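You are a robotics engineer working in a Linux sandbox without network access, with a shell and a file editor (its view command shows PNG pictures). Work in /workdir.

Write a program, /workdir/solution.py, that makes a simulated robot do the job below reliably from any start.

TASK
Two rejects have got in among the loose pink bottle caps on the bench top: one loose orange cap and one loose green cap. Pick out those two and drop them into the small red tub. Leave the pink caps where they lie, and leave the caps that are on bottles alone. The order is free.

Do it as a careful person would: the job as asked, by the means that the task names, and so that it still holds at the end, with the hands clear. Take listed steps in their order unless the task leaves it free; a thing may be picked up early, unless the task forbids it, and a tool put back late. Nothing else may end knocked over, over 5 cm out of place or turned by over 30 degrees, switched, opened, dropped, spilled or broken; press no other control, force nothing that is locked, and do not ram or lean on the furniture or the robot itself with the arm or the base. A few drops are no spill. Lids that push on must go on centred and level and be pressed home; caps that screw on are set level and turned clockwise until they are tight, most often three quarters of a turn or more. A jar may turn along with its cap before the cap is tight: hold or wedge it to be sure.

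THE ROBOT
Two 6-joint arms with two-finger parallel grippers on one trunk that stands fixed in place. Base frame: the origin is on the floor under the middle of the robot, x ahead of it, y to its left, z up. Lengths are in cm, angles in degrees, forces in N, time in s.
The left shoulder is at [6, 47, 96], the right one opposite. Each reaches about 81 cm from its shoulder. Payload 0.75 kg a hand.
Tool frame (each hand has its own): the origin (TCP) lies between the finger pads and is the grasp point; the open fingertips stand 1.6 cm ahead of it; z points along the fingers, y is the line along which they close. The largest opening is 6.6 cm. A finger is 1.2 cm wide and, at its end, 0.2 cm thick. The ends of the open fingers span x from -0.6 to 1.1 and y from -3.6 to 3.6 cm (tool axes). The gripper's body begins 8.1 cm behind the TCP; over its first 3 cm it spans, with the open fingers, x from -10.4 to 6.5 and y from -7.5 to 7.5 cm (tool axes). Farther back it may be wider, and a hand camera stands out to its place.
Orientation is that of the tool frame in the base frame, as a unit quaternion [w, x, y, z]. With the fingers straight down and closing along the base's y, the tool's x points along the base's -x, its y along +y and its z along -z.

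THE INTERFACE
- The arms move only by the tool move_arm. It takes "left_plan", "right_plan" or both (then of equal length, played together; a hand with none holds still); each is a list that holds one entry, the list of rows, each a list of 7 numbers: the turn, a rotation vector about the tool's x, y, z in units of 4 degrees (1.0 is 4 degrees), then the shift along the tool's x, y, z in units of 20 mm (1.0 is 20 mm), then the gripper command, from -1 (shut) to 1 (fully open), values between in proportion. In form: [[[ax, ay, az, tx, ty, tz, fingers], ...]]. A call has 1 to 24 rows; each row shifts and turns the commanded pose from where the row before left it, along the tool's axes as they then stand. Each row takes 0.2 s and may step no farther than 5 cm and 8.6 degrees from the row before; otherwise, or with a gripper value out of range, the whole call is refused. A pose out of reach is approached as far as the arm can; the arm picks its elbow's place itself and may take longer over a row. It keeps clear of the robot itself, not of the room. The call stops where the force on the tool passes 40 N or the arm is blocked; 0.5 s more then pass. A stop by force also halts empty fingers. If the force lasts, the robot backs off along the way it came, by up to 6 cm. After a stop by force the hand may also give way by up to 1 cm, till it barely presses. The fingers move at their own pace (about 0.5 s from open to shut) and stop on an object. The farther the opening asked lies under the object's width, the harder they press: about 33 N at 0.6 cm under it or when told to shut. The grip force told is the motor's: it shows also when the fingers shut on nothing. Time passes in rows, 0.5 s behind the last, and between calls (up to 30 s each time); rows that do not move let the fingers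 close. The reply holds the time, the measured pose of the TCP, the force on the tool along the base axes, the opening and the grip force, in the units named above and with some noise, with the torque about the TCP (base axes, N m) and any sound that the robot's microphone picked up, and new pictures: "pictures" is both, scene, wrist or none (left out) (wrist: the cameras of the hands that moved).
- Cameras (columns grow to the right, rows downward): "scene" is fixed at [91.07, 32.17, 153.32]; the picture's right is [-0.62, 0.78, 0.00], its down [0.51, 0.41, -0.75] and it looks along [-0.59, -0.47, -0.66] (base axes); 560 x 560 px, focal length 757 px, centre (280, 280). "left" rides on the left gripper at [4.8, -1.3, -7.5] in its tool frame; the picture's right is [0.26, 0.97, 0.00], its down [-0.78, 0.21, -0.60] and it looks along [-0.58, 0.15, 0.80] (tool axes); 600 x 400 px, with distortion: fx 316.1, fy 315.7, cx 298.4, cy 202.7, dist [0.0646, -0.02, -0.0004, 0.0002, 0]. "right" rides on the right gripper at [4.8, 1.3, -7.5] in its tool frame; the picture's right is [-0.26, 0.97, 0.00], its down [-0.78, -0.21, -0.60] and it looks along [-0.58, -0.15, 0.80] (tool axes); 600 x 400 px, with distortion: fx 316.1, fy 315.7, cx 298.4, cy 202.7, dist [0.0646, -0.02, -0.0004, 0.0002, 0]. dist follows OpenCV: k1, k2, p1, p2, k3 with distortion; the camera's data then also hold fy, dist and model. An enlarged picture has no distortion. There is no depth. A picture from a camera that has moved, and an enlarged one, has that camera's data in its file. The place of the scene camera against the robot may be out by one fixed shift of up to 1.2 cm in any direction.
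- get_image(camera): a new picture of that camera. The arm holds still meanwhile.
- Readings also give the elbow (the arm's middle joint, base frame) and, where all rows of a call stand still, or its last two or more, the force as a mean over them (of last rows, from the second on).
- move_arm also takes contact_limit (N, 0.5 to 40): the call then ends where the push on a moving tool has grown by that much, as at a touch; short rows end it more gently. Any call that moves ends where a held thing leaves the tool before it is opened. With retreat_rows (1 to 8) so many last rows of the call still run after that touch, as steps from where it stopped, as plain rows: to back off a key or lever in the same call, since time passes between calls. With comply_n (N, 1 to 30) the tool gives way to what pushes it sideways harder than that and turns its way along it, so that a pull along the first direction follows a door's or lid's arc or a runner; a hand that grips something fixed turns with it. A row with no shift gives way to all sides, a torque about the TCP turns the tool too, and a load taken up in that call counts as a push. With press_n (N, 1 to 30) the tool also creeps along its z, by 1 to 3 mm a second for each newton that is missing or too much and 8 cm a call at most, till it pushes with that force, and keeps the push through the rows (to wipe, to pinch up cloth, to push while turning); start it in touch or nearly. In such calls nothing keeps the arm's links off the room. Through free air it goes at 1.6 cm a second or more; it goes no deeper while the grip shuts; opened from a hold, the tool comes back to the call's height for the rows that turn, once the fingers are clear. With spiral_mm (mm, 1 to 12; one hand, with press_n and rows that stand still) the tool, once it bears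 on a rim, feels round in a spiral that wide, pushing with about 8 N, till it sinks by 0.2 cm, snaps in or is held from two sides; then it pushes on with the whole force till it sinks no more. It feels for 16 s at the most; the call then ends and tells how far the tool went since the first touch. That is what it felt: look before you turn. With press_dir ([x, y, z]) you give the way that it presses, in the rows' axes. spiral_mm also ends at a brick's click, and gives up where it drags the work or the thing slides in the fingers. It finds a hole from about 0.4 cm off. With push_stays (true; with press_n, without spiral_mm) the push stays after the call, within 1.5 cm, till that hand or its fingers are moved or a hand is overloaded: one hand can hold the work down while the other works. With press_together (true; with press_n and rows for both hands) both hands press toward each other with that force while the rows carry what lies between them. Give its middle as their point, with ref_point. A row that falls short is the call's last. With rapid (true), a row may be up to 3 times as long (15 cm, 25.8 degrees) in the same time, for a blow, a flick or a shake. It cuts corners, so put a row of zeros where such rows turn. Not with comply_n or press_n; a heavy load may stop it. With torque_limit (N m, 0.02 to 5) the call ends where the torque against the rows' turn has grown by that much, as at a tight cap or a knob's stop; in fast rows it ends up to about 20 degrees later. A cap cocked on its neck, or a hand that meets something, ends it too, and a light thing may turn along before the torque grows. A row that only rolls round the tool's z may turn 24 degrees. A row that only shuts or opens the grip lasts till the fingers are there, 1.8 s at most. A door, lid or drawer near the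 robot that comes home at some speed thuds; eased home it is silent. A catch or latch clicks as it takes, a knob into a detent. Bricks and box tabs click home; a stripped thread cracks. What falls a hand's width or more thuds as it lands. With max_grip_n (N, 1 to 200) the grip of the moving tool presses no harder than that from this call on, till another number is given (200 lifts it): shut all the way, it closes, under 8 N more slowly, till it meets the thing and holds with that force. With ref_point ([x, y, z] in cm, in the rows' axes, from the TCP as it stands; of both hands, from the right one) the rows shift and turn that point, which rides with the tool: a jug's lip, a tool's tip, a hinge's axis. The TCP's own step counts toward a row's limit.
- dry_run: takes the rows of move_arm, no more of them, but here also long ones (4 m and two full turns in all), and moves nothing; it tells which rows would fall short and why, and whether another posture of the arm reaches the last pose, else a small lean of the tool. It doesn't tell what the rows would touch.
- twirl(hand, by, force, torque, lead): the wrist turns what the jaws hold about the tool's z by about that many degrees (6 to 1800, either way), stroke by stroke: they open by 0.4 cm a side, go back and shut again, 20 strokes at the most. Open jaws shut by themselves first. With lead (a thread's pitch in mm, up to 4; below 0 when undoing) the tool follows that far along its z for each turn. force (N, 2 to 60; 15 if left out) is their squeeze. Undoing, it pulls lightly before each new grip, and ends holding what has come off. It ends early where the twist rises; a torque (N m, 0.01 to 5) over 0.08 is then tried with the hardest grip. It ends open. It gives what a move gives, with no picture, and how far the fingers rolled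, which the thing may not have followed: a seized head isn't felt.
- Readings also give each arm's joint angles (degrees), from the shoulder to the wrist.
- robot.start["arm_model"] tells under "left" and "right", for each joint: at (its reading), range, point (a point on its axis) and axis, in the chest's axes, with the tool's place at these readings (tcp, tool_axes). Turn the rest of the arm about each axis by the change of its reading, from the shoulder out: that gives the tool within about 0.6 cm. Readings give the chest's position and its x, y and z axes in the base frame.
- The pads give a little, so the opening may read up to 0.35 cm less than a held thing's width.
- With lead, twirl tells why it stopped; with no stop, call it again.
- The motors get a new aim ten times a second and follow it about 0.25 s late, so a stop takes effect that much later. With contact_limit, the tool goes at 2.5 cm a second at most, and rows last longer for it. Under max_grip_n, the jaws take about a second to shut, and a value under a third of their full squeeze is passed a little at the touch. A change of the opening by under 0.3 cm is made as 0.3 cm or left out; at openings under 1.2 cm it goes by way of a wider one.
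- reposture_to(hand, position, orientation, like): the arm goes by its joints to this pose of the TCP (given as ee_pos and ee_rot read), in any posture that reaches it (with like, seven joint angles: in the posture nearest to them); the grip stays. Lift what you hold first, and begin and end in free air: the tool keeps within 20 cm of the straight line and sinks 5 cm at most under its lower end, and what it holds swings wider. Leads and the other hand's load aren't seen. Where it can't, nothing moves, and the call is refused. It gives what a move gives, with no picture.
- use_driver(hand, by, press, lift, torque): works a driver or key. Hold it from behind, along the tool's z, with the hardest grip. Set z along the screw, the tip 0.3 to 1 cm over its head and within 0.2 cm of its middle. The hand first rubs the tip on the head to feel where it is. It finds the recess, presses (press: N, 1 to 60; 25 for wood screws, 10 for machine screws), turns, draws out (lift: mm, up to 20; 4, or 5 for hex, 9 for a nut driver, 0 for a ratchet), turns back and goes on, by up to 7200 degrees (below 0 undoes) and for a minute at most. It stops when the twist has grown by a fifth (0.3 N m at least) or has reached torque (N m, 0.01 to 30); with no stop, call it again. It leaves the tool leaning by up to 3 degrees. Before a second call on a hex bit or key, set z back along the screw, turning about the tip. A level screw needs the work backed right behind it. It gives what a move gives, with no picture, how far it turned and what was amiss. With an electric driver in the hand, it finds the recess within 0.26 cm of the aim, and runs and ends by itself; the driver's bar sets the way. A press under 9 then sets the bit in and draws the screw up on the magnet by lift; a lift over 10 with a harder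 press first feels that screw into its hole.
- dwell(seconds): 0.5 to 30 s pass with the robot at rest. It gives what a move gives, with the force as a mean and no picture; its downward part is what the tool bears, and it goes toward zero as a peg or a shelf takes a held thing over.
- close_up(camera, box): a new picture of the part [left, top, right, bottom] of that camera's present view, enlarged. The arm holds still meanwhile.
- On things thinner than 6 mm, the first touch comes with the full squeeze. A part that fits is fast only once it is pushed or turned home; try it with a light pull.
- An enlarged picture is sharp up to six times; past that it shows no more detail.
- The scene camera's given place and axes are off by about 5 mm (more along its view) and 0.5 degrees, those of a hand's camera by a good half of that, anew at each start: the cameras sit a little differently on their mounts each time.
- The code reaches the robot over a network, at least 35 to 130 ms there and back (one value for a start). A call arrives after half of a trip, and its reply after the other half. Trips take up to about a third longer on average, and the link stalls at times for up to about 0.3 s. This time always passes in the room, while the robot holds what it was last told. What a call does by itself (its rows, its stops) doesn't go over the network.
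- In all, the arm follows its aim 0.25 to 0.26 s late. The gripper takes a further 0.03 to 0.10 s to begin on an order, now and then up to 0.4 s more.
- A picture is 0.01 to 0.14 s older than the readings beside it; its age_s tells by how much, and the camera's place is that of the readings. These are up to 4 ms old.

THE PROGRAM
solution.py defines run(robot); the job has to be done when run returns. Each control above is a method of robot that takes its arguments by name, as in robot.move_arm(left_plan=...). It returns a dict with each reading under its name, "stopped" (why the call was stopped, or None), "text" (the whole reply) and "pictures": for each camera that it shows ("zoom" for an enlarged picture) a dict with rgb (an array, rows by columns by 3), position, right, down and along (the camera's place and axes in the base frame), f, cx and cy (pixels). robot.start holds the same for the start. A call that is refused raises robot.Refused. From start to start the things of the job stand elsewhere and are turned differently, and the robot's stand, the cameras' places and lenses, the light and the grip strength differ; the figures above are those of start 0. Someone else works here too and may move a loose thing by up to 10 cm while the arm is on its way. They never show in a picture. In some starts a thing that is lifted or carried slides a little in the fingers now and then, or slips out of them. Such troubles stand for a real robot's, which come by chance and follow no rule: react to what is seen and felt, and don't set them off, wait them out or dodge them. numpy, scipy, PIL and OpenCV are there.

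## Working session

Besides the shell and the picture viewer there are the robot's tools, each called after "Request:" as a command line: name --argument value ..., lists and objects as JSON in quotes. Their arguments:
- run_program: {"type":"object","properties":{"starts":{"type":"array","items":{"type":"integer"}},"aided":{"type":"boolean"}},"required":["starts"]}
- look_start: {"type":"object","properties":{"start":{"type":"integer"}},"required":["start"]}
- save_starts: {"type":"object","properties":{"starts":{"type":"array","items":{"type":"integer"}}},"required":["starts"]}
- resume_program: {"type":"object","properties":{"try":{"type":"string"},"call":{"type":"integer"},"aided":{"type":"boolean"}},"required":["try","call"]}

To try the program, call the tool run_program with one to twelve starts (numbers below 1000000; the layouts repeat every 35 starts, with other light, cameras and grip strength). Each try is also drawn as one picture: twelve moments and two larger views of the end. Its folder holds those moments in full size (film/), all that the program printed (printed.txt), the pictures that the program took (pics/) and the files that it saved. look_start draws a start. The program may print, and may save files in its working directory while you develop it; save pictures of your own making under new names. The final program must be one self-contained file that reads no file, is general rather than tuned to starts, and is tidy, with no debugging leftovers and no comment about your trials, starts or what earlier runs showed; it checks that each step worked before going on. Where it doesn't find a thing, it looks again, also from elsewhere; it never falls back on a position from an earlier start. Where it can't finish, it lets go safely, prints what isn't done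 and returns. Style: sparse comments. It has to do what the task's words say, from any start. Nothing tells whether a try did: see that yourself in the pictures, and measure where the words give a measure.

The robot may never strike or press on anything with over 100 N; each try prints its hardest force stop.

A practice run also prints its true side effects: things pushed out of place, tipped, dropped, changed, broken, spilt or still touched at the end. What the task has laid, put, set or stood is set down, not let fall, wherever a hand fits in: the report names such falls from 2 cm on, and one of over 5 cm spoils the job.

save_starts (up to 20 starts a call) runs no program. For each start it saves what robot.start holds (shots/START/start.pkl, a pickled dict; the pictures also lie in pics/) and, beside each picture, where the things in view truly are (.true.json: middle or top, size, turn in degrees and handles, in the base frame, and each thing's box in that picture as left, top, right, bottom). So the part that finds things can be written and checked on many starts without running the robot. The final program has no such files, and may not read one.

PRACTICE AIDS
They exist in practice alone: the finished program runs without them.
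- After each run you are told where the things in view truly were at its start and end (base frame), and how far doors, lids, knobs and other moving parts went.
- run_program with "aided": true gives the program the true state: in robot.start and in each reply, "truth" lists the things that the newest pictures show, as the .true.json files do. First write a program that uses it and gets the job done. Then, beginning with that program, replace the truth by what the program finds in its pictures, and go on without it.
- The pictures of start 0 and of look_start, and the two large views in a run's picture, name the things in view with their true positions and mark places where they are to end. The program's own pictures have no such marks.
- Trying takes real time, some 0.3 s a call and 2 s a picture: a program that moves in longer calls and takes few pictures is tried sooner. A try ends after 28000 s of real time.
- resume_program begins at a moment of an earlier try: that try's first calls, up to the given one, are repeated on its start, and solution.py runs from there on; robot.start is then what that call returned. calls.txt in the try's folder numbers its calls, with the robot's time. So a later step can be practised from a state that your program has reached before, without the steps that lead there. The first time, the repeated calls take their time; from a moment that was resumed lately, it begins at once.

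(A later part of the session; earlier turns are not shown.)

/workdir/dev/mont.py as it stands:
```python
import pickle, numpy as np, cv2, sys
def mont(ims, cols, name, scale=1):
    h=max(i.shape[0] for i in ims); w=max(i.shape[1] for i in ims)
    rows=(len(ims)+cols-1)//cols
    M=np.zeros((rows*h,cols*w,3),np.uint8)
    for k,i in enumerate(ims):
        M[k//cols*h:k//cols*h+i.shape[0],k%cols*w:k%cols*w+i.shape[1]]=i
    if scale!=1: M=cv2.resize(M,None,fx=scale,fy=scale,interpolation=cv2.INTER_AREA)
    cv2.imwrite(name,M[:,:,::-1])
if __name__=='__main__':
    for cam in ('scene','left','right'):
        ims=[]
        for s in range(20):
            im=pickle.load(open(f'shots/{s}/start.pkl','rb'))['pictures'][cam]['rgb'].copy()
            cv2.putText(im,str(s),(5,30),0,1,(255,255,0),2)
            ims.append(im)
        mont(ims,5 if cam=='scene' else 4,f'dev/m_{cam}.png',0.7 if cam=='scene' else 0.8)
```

View /workdir/dev/a.png

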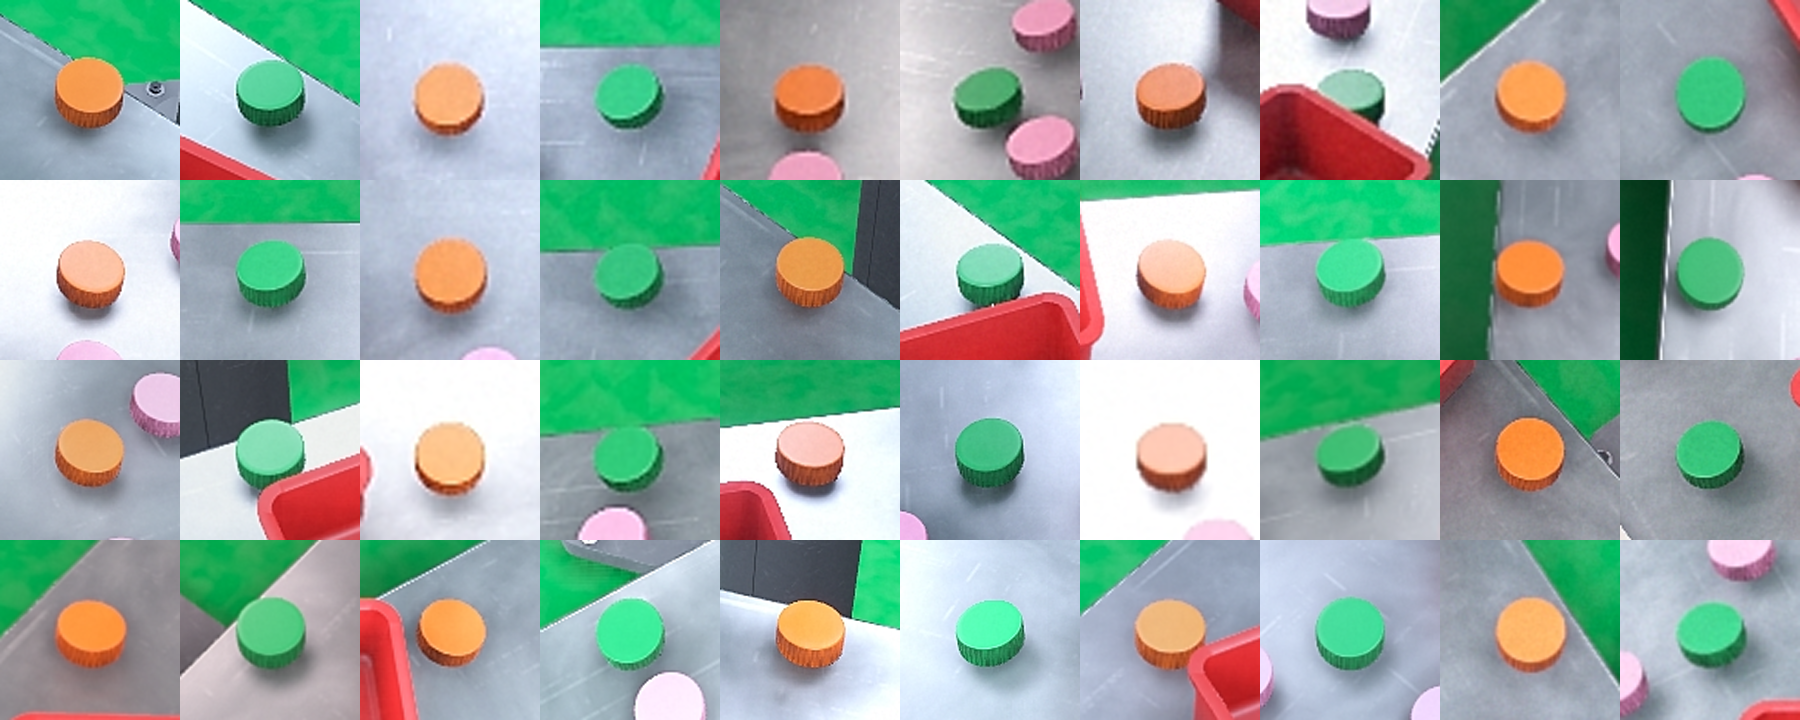

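```bash
cd /workdir; cat > dev/p1_vision.py <<'E'
"""Pick the loose orange and green caps off the bench and drop them into the red tub."""
from collections import namedtuple

import cv2
import numpy as np
from scipy.ndimage import map_coordinates, maximum_filter
from scipy.optimize import least_squares
from scipy.spatial.transform import Rotation as Rot

BENCH_Z = 88.0
CAP_R, CAP_H = 2.05, 1.6
TUB_HALF, TUB_H, TUB_CORNER, TUB_WALL = np.array([6.1, 5.5]), 6.0, 1.6, 0.9
TUB_INSET = 0.5
RIM_Z = BENCH_Z + TUB_H
AREA = (32.0, 90.0, -58.0, 58.0)
HUES = {"orange": (7, 48), "green": (125, 178), "pink": (280, 346), "red": (347, 366)}
UP = np.array([0.0, 0.0, 1.0])

Cap = namedtuple("Cap", "centre axis support")
Tub = namedtuple("Tub", "centre yaw support")


def unit(v):
    return v / np.linalg.norm(v, axis=-1, keepdims=True)


def flat_dist(a, b):
    return float(np.hypot(a[0] - b[0], a[1] - b[1]))


def cap_points(centre, axis):
    u = unit(np.cross(axis, np.eye(3)[np.argmin(np.abs(axis))]))
    a = np.linspace(0, 2 * np.pi, 48, endpoint=False)[:, None]
    ring = CAP_R * (np.cos(a) * u + np.sin(a) * np.cross(axis, u))
    return centre + np.vstack([ring + axis * CAP_H / 2, ring - axis * CAP_H / 2])


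def tub_ring(centre, yaw, inset, height):
    a = np.radians([q + d for q in (0, 90, 180, 270) for d in (1, 23, 45, 67, 89)])
    out = np.c_[np.cos(a), np.sin(a)]
    xy = np.sign(out) * (TUB_HALF - TUB_CORNER) + out * (TUB_CORNER - inset)
    c, s = np.cos(yaw), np.sin(yaw)
    return centre + np.c_[xy @ [[c, s], [-s, c]], np.full(len(a), height)]


def tub_points(centre, yaw):
    rings = (0, TUB_H), (0, TUB_H - 0.4), (TUB_INSET, 0)
    return np.vstack([tub_ring(centre, yaw, *ring) for ring in rings])


class View:
    """One picture, undistorted and white-balanced, with its camera."""

    def __init__(self, pic):
        self.pos = np.array(pic["position"], float)
        self.axes = np.array([pic["right"], pic["down"], pic["along"]], float)
        self.f = np.array([pic["f"], pic.get("fy", pic["f"])], float)
        self.c = np.array([pic["cx"], pic["cy"]], float)
        rgb = np.ascontiguousarray(pic["rgb"], np.uint8)
        if pic.get("dist") is not None:
            k = np.array([[self.f[0], 0, self.c[0]], [0, self.f[1], self.c[1]], [0, 0, 1]])
            maps = cv2.initUndistortRectifyMap(
                k, np.array(pic["dist"], float), None, k, rgb.shape[1::-1], cv2.CV_32FC1)
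            rgb = cv2.remap(rgb, *maps, cv2.INTER_LINEAR, borderMode=cv2.BORDER_REPLICATE)
        rgb = cv2.GaussianBlur(rgb.astype(np.float32), (0, 0), 0.7)
        high, low = rgb.max(2), rgb.min(2)
        grey = (high - low < 0.22 * high) & (low > 90) & (high < 245)
        if grey.sum() > 2000:
            cast = np.median(rgb[grey] / rgb[grey].mean(1, keepdims=True), axis=0)
            rgb = np.minimum(rgb / cast, 255 / cast.max())
        self.rgb = rgb
        self.hue, sat, self.value = cv2.split(cv2.cvtColor(rgb, cv2.COLOR_RGB2HSV))
        self.sat = sat * self.value / (self.value + 25)
        self.hidden = np.zeros(self.hue.shape, bool)

    def project(self, points):
        q = (np.asarray(points) - self.pos) @ self.axes.T
        return q[..., :2] / np.maximum(q[..., 2:], 0.3) * self.f + self.c

    def on_plane(self, px, z):
        ray = np.append((np.asarray(px) - self.c) / self.f, 1) @ self.axes
        return self.pos + ray * (z - self.pos[2]) / min(ray[2], -1e-3)

    def region(self, points):
        mask = np.zeros(self.hue.shape, np.uint8)
        cv2.fillConvexPoly(mask, cv2.convexHull(np.round(self.project(points)).astype(np.int32)), 1)
        return mask > 0

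    def colour(self, name):
        """How strongly each pixel shows that colour."""
        low, high = HUES[name]
        return np.where(((self.hue - low) % 360 <= high - low) & ~self.hidden,
                        np.minimum(self.sat, 0.5), 0).astype(np.float32)

    def fit_outline(self, shape, start, spread, strength, blocked, reaches):
        """Fit the outline of the convex body shape(params) to the edge of a coloured patch.

        Returns the parameters and the share of the outline that lies on such an edge.
        """
        start, spread = np.array(start, float), np.array(spread, float)
        params, count = start, 72
        blocked = (blocked | self.hidden).astype(np.float32)
        for reach in reaches:
            points = shape(params)
            scale = self.f[0] / max((points.mean(0) - self.pos) @ self.axes[2], 4.0)
            hull = cv2.convexHull(self.project(points).astype(np.float32))[:, 0].astype(float)
            sides = np.roll(hull, -1, 0) - hull
            arc = np.r_[0, np.cumsum(np.linalg.norm(sides, axis=1))]
            at = (np.arange(count) + 0.5) * arc[-1] / count
            i = np.searchsorted(arc, at) - 1
            along = unit(sides[i])
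            base = hull[i] + along * (at - arc[i])[:, None]
            normal = along[:, ::-1] * [1, -1]
            normal *= np.sign(((base - hull.mean(0)) * normal).sum(1))[:, None]

            span = max(reach * scale, 2.0) + 2
            steps = np.arange(-span, span + 0.1, 0.5)
            rays = (base[:, None] + normal[:, None] * steps[:, None]).transpose(2, 0, 1)[::-1]
            profile = map_coordinates(strength, rays, order=1, mode="nearest")
            drop = cv2.filter2D(profile, -1, np.float32([[1, 1, 1, 1, 0, -1, -1, -1, -1]]) / 4,
                                borderType=cv2.BORDER_REPLICATE)
            edge = base + normal * steps[drop.argmax(1), None]
            beyond = map_coordinates(blocked, (edge + 2.5 * normal).T[::-1], order=1, cval=1)
            good = (drop.max(1) > 0.035) & (beyond < 0.3)
            if good.sum() < 12:
                return params, 0.0
            normal, offset = normal[good], (edge * normal).sum(1)[good]
            tolerance = max(0.8, 0.05 * scale)

            def misses(p):
                return offset - (normal @ self.project(shape(p)).T).max(1)

            def residuals(p):
                width = max(tolerance, 0.25 * reach * scale)
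                m = misses(p) / width
                return np.r_[np.sign(m) * np.sqrt(np.log1p(m * m)), (p - start) / spread]

            params = least_squares(residuals, params, x_scale=spread, max_nfev=12).x
        return params, float((np.abs(misses(params)) < 2 * tolerance).sum() / count)

    def cap_spots(self, name):
        """Places on the bench where a cap-sized patch of that colour shows, best first."""
        cell = 0.3
        x, y = np.meshgrid(np.arange(*AREA[:2], cell), np.arange(*AREA[2:], cell))
        grid = np.dstack([x, y, np.full(x.shape, BENCH_Z + CAP_H / 2)])
        patch = np.clip((self.colour(name) - 0.03) / 0.05, 0, 1)
        plan = cv2.remap(patch, self.project(grid).astype(np.float32), None, cv2.INTER_LINEAR)
        r = np.hypot(*np.mgrid[-14:15, -14:15]) * cell
        disc, ring = r < 1.9, (r > 3.1) & (r < 4.0)
        score = cv2.filter2D(plan, -1, np.float32(disc / disc.sum() - ring / ring.sum()),
                             borderType=cv2.BORDER_REPLICATE)
        score = cv2.GaussianBlur(score, (0, 0), 1.0)
        peaks = (score == maximum_filter(score, 15)) & (score > 0.3)
        return grid[peaks][np.argsort(-score[peaks])][:8]

    def fit_cap(self, name, guess, lift):
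        def axis(p):
            return unit(np.array([p[3], p[4], 1.0]))

        blocked = self.colour("red") > 0.35
        p, support = self.fit_outline(
            lambda p: cap_points(p[:3], axis(p)), [*guess, 0, 0], [3, 3, lift, 0.03, 0.03],
            self.colour(name), blocked, (1.0, 0.6, 0.3, 0.2))
        inside = self.region(cap_points(p[:3], axis(p))) & ~self.hidden & ~blocked
        if not inside.any() or (self.colour(name)[inside] > 0.04).mean() < 0.3:
            support = 0.0
        return Cap(p[:3], axis(p), support)

    def find_caps(self, name, lift=0.02):
        caps = [self.fit_cap(name, spot, lift) for spot in self.cap_spots(name)]
        return sorted(caps, key=lambda cap: -cap.support)

    def find_tub(self, lift=0.02):
        red = np.maximum(self.colour("red") - 0.1, 0)
        patches = cv2.morphologyEx((red > 0.25).astype(np.uint8), cv2.MORPH_OPEN, np.ones((3, 3)))
        count, _, stats, middles = cv2.connectedComponentsWithStats(patches)
        best = None
        for i in 1 + np.argsort(-stats[1:, cv2.CC_STAT_AREA])[:3]:
            x, y, z = spot = self.on_plane(middles[i], BENCH_Z + TUB_H / 2)
            size = stats[i, cv2.CC_STAT_AREA] * ((spot - self.pos) @ self.axes[2] / self.f[0]) ** 2
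            if size < 30 or not (AREA[0] < x < AREA[1] and AREA[2] < y < AREA[3]):
                continue
            for yaw in np.arange(4) * np.pi / 4:
                p, support = self.fit_outline(
                    lambda p: tub_points(p[:3], p[3]), [x, y, BENCH_Z, yaw], [6, 6, lift, 2],
                    red, self.hidden, (3.0, 1.5, 0.7, 0.4))
                if best is None or support > best.support:
                    best = Tub(p[:3], p[3], support)
        return best
E
cat > dev/t_scene.py <<'E'
import sys,pickle,json,time
sys.path.insert(0,'dev')
from p1_vision import *
np.set_printoptions(precision=1,suppress=True)
for s in range(20):
    st=pickle.load(open(f'shots/{s}/start.pkl','rb'))
    T=json.load(open(f'shots/{s}/pics/000_scene.true.json'))['things']
    t0=time.time()
    v=View(st['pictures']['scene'])
    tub=v.find_tub(); t1=time.time()
    o=f"{s} tub {tub.centre[:2]-T[1]['centre'][:2]} {(np.degrees(tub.yaw)-T[1]['yaw']+45)%180-45:.0f} {tub.support:.2f}"
    for n,i in (('orange',0),('green',2)):
        cs=v.find_caps(n)
        o+=f" | {n} {cs[0].centre[:2]-T[i]['centre'][:2]} "+' '.join(f'{c.support:.2f}' for c in cs[:4])
    o+=' | pink '+' '.join(f'{c.support:.2f}' for c in v.find_caps('pink'))
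    print(o,f'{t1-t0:.1f} {time.time()-t1:.1f}')
E
python3 dev/t_scene.py
```

```text
0 tub [-1.2 -0.6] -7 0.75 | orange [-0.9 -0.6] 1.00 | green [-1.1 -0.5] 0.94 0.35 0.33 0.25 | pink 1.00 0.96 0.76 0.49 0.2 0.5
1 tub [-0.3 -1.6] 90 0.69 | orange [-0.9 -1.3] 1.00 0.75 0.43 0.39 | green [-1.1 -1.5] 1.00 0.43 0.42 0.39 | pink 1.00 0.96 0.94 0.85 0.81 0.2 0.7
2 tub [-0.2  0.2] -5 0.79 | orange [-0.3  0.5] 1.00 0.43 0.36 0.33 | green [-0.1  0.5] 1.00 0.50 0.46 0.44 | pink 1.00 1.00 1.00 1.00 1.00 0.2 0.7
3 tub [-0.8  1.3] -1 0.85 | orange [-1.1  1.1] 0.99 0.60 0.47 0.31 | green [-9.3  9.7] 0.57 0.49 0.47 0.42 | pink 1.00 1.00 1.00 0.96 0.88 0.2 0.8
4 tub [ 1.  -0.1] 9 0.39 | orange [ 1. -0.] 1.00 0.39 0.36 0.25 | green [ 1.  -0.2] 1.00 0.42 0.39 0.38 | pink 0.96 0.89 0.85 0.83 0.74 0.2 0.8
5 tub [0.9 1.4] -1 0.51 | orange [1.2 1.2] 0.96 | green [1.3 1.9] 1.00 0.38 0.38 0.38 | pink 1.00 1.00 1.00 0.99 0.74 0.2 0.5
6 tub [2.1 0.5] 91 0.67 | orange [ 2.  -0.2] 1.00 0.47 0.42 | green [1.8 0. ] 0.76 0.36 0.35 0.32 | pink 1.00 1.00 1.00 0.89 0.88 0.2 0.7
7 tub [0.5 1.1] 90 0.57 | orange [0.2 0.4] 1.00 | green [0.3 0.4] 0.78 0.32 0.31 0.14 | pink 1.00 0.64 0.2 0.4
8 tub [ 0.3 -0.8] -6 0.53 | orange [ 0.5 -1. ] 0.74 0.24 | green [ 0.6 -0.4] 0.85 0.33 0.32 0.26 | pink 0.53 0.44 0.2 0.5
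9 tub [0.6 0.6] 4 0.74 | orange [0.8 0.4] 1.00 0.00 | green [0.6 0.6] 1.00 0.40 0.21 0.21 | pink 1.00 1.00 1.00 0.67 0.57 0.2 0.6
10 tub [1.  0.4] 91 0.47 | orange [ 1.4 -0.8] 1.00 0.18 | green [ 1.1 -0.7] 0.75 0.33 0.29 0.18 | pink 0.97 0.94 0.82 0.62 0.2 0.5
11 tub [-0.7  0.6] 4 0.78 | orange [-0.4  0.7] 1.00 0.71 0.58 | green [-0.7  0.7] 0.82 0.43 0.43 0.36 | pink 1.00 1.00 0.88 0.00 0.00 0.2 0.6
12 tub [1.5 0.3] 88 0.47 | orange [1. 0.] 0.97 | green [1.1 0.3] 1.00 0.40 0.38 0.36 | pink 1.00 1.00 1.00 0.75 0.53 0.1 0.5
13 tub [-0.6 -0.1] 6 0.83 | orange [-0.5 -0.2] 1.00 0.40 0.40 0.33 | green [-0.7 -0.1] 1.00 0.58 0.46 0.32 | pink 1.00 1.00 1.00 1.00 1.00 0.1 0.8
14 tub [-0.2 -0.7] -10 0.62 | orange [-0.1 -0.6] 1.00 0.36 0.33 0.19 | green [-0.1 -0.6] 1.00 0.51 0.40 0.29 | pink 1.00 1.00 1.00 0.90 0.2 0.7
15 tub [-0.3 -1. ] -4 0.64 | orange [ 0.  -1.2] 1.00 0.43 0.24 0.17 | green [ 0. -1.] 0.85 0.43 0.35 0.31 | pink 1.00 1.00 0.81 0.54 0.2 0.7
16 tub [0.1 0.3] -3 0.50 | orange [0.2 0.3] 1.00 0.28 0.22 0.19 | green [0.  0.5] 1.00 0.36 0.35 0.26 | pink 0.00 0.2 0.5
17 tub [ 0.5 -0.3] 88 0.42 | orange [ 1.3 -0.1] 1.00 | green [ 1.3 -0.1] 1.00 0.35 0.22 0.22 | pink 0.51 0.24 0.2 0.4
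18 tub [-1.7  0.4] 85 0.38 | orange [-1.3  1.3] 0.86 0.18 0.17 | green [-1.1  1.1] 1.00 0.36 0.29 0.25 | pink 0.94 0.88 0.51 0.00 0.00 0.1 0.5
19 tub [1.  0.7] -2 0.50 | orange [1.2 0.5] 1.00 | green [1.  1.1] 1.00 0.36 0.33 0.25 | pink 0.99 0.97 0.94 0.93 0.2 0.5
```

```bash
cd /workdir; cat > dev/t_tub.py <<'E'
import sys,pickle,json,time
sys.path.insert(0,'dev')
from p1_vision import *
from mont import mont
ims=[]
for s in (0,5,9,14,15,18):
    st=pickle.load(open(f'shots/{s}/start.pkl','rb'))
    T=json.load(open(f'shots/{s}/pics/000_scene.true.json'))['things']
    v=View(st['pictures']['scene'])
    off=np.mean([v.find_caps(n)[0].centre-T[i]['centre'] for n,i in (('orange',0),('green',2))],0)
    a=np.radians(T[1]['yaw']); ex=np.array([np.cos(a),np.sin(a),0]); ey=np.array([-np.sin(a),np.cos(a),0])
    g=(np.arange(480)-240)/30
    P=np.array(T[1]['centre'])+off+[0,0,3]+g[None,:,None]*ex-g[:,None,None]*ey
    im=cv2.remap(st['pictures']['scene']['rgb'],v.project(P).astype(np.float32),None,cv2.INTER_CUBIC)
    for x in range(0,480,30):
        for y in range(0,480,30): cv2.circle(im,(x,y),1,(0,255,255) if x!=240 and y!=240 else (0,0,255),-1)
    ims.append(im)
mont(ims,3,'dev/a.png')
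E
python3 dev/t_tub.py
```

```text
(no output)
```

View /workdir/dev/a.png

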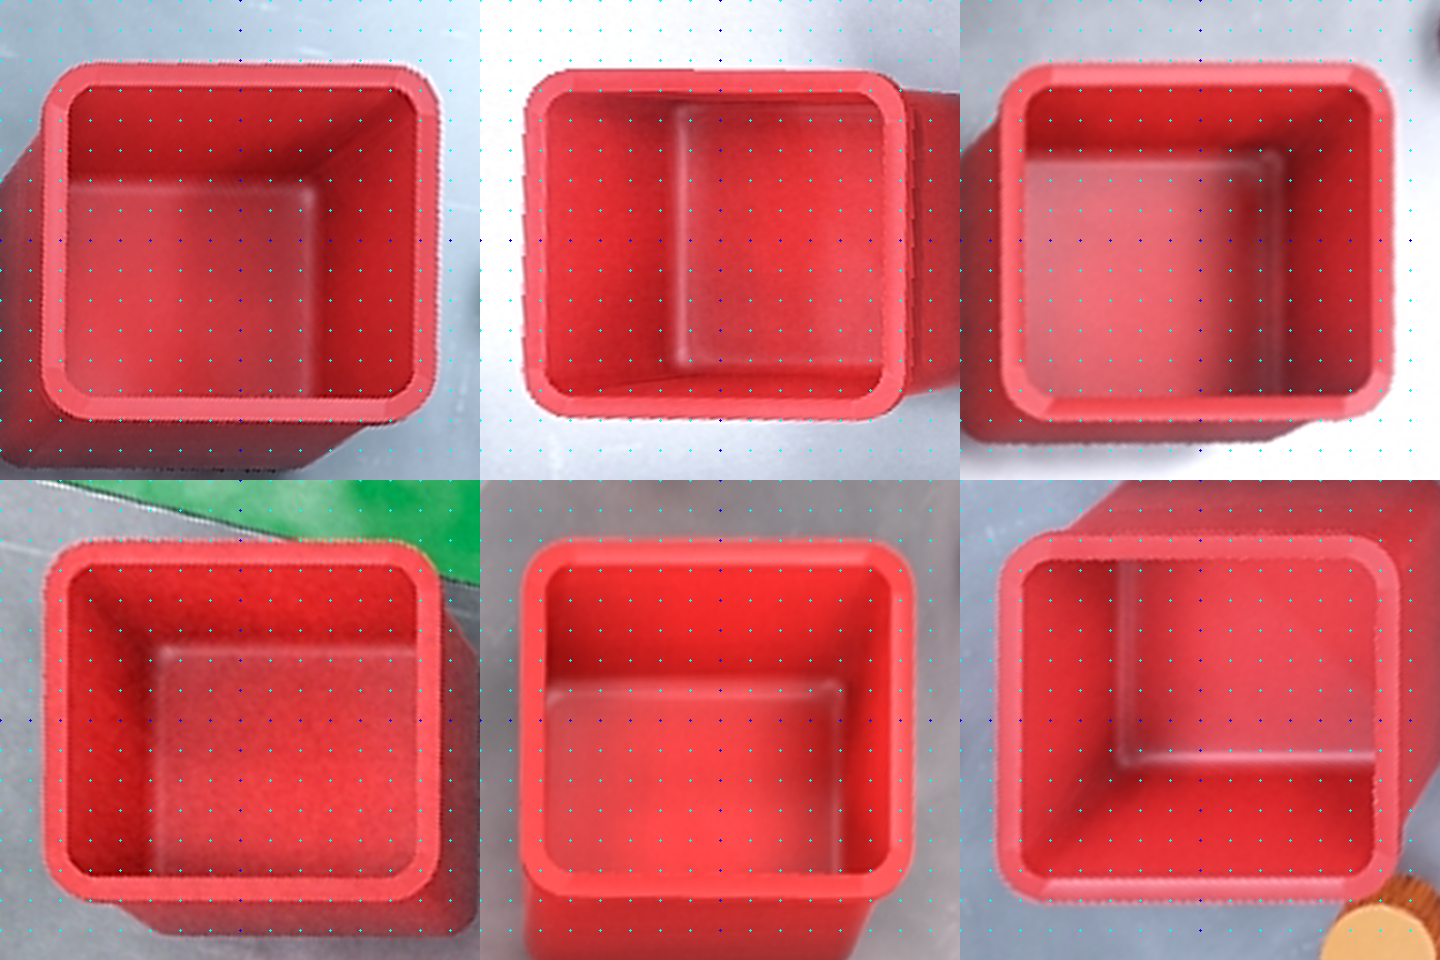

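```bash
cd /workdir; cat > dev/t_tub2.py <<'E'
import sys,pickle,json,time
sys.path.insert(0,'dev')
import p1_vision as P
from p1_vision import *
V=[View(pickle.load(open(f'shots/{s}/start.pkl','rb'))['pictures']['scene']) for s in range(20)]
for half in (6.45,6.55):
  for cr in (1.6,1.9):
    for ins in (0.9,1.2,1.5):
        P.TUB_HALF=np.array([half,half-.6]);P.TUB_CORNER=cr;P.TUB_INSET=ins
        s=[v.find_tub().support for v in V]
        print(half,cr,ins,np.round(np.mean(s),3),np.round(np.min(s),2))
E
python3 dev/t_tub2.py
```

```text
6.45 1.6 0.9 0.731 0.19
6.45 1.6 1.2 0.655 0.36
6.45 1.6 1.5 0.624 0.39
6.45 1.9 0.9 0.742 0.36
6.45 1.9 1.2 0.684 0.42
6.45 1.9 1.5 0.578 0.29
6.55 1.6 0.9 0.724 0.35
6.55 1.6 1.2 0.673 0.26
6.55 1.6 1.5 0.619 0.38
6.55 1.9 0.9 0.772 0.33
6.55 1.9 1.2 0.684 0.4
6.55 1.9 1.5 0.576 0.22
```

```bash
cd /workdir; cat > dev/t_tub2.py <<'E'
import sys,pickle,json,time
sys.path.insert(0,'dev')
import p1_vision as P
from p1_vision import *
a=np.linspace(0,2*np.pi,90,endpoint=False); N=np.c_[np.cos(a),np.sin(a)]
D=[]
for s in range(20):
    v=View(pickle.load(open(f'shots/{s}/start.pkl','rb'))['pictures']['scene'])
    T=json.load(open(f'shots/{s}/pics/000_scene.true.json'))['things'][1]
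    m=cv2.resize(v.colour('red'),None,fx=4,fy=4)>0.33
    n,l,st,_=cv2.connectedComponentsWithStats(m.astype(np.uint8)); i=1+st[1:,4].argmax()
    p=(np.argwhere(l==i)[:,::-1]+.5)/4-.5
    D.append((v,T,(N@cv2.convexHull(p.astype(np.float32))[:,0].T).max(1)))
def rr(c,yaw,hx,hy,r,z):
    P.TUB_HALF=np.array([hx,hy]);P.TUB_CORNER=r
    return P.tub_ring(c,yaw,0,z)
def res(x):
    o=[]
    for k,(v,T,h) in enumerate(D):
        c=np.array([T['centre'][0]+x[8+2*k],T['centre'][1]+x[9+2*k],88]);y=np.radians(T['yaw'])
        pts=np.vstack([rr(c,y,*x[:3],x[6]),rr(c,y,*x[:3],x[7]),rr(c,y,*x[3:6],0)])
        o.append(h-(N@v.project(pts).T).max(1))
    return np.concatenate(o)
r=least_squares(res,np.r_[6.5,5.9,1.8,5.6,5,1,5.9,5.5,np.zeros(40)],loss='soft_l1')
print(r.x[:8],r.fun.std())
E
python3 dev/t_tub2.py
```

```text
[6.57170681 5.94893545 1.66274069 5.9522877  5.36787981 1.26973554
 5.68319518 5.25159645] 1.0846504271559527
```

```bash
cd /workdir; python3 - <<'E'
import re
s=open('dev/p1_vision.py').read()
s=s.replace('''TUB_HALF, TUB_H, TUB_CORNER, TUB_WALL = np.array([6.1, 5.5]), 6.0, 1.6, 0.9
TUB_INSET = 0.5
''','''TUB_HALF, TUB_H, TUB_CORNER, TUB_WALL = np.array([6.53, 5.92]), 6.0, 1.7, 0.85
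''')
s=s.replace("rings = (0, TUB_H), (0, TUB_H - 0.4), (TUB_INSET, 0)","rings = (0, TUB_H - 0.3), (0, TUB_H - 0.7), (0.6, 0)")
s=s.replace("for yaw in np.arange(4) * np.pi / 4:","for yaw in np.arange(8) * np.pi / 8:").replace("(3.0, 1.5, 0.7, 0.4))","(3.0, 1.5, 1.0, 0.5, 0.3))")
open('dev/p1_vision.py','w').write(s)
E
python3 dev/t_scene.py | cut -d'|' -f1 | paste - - - -
cat > dev/t_fing.py <<'E'
import sys,pickle,json,time
sys.path.insert(0,'dev')
from p1_vision import *
from mont import mont
ims=[]
for s,h in ((6,'left'),(13,'left'),(13,'right'),(18,'right')):
    st=pickle.load(open(f'shots/{s}/start.pkl','rb'))
    v=View(st['pictures'][h]); q=st[h+'_ee_rot']; R=Rot.from_quat([*q[1:],q[0]]); p=np.array(st[h+'_ee_pos'])
    print(R.inv().apply(v.pos-p),R.inv().apply(v.axes).round(3).ravel(),v.f,v.c)
    im=cv2.resize((255*(v.rgb/255)**0.6).astype(np.uint8),None,fx=1.5,fy=1.5)
    for sg in (-1,1):
        for P in ([.5,3.3,1.6],[-.5,3.3,1.6],[2.1,3.85,-3.4],[-2,3.85,-3.4],[2.1,5.8,-3.4],[1,3.5,0],[-1,3.5,0],[1,4.25,0]):
            u=v.project(p+R.apply(np.array(P)*[1,sg,1]))*1.5
            cv2.circle(im,(int(u[0]),int(u[1])),3,(255,0,0),-1)
    ims.append(im)
mont(ims,2,'dev/a.png')
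E
python3 dev/t_fing.py
```

```text
0 tub [-1.2 -0.7] 1 0.88 	1 tub [-1.2 -1.5] 0 1.00 	2 tub [-0.3  0.2] 1 1.00 	3 tub [-1.6  1.7] 94 0.56 
4 tub [ 0.9 -0.1] -4 0.89 	5 tub [0.9 2.4] 92 0.43 	6 tub [ 1.6 -0.2] -0 1.00 	7 tub [0.1 0.1] -1 0.96 
8 tub [ 0.2 -0.8] 0 0.75 	9 tub [0.7 0.6] 1 0.99 	10 tub [ 1.2 -0.7] -2 0.89 	11 tub [-0.7  0.6] -2 1.00 
12 tub [0.7 0.2] -1 0.90 	13 tub [-0.8 -0.2] 1 1.00 	14 tub [-0.2 -0.8] 0 0.92 	15 tub [-0.2 -0.9] 1 0.78 
16 tub [0.1 0.5] 1 0.94 	17 tub [ 1.2 -0.2] 2 0.68 	18 tub [-1.3  1.5] 4 0.83 	19 tub [0.9 0.7] 1 0.93 
[ 4.94099746 -1.19544533 -7.35366946] [ 0.254  0.967 -0.    -0.776  0.204 -0.596 -0.577  0.152  0.803] [316.1 315.7] [298.4 202.7]
[ 4.92674482 -1.24904416 -7.38274164] [ 0.258  0.966 -0.001 -0.776  0.206 -0.596 -0.576  0.155  0.803] [316.1 315.7] [298.4 202.7]
[ 4.89249191  1.32456601 -7.51882622] [-0.256  0.967  0.002 -0.777 -0.205 -0.595 -0.575 -0.154  0.804] [316.1 315.7] [298.4 202.7]
[ 4.93997858  1.35502677 -7.48464522] [-0.258  0.966 -0.    -0.774 -0.207 -0.598 -0.578 -0.154  0.802] [316.1 315.7] [298.4 202.7]
```

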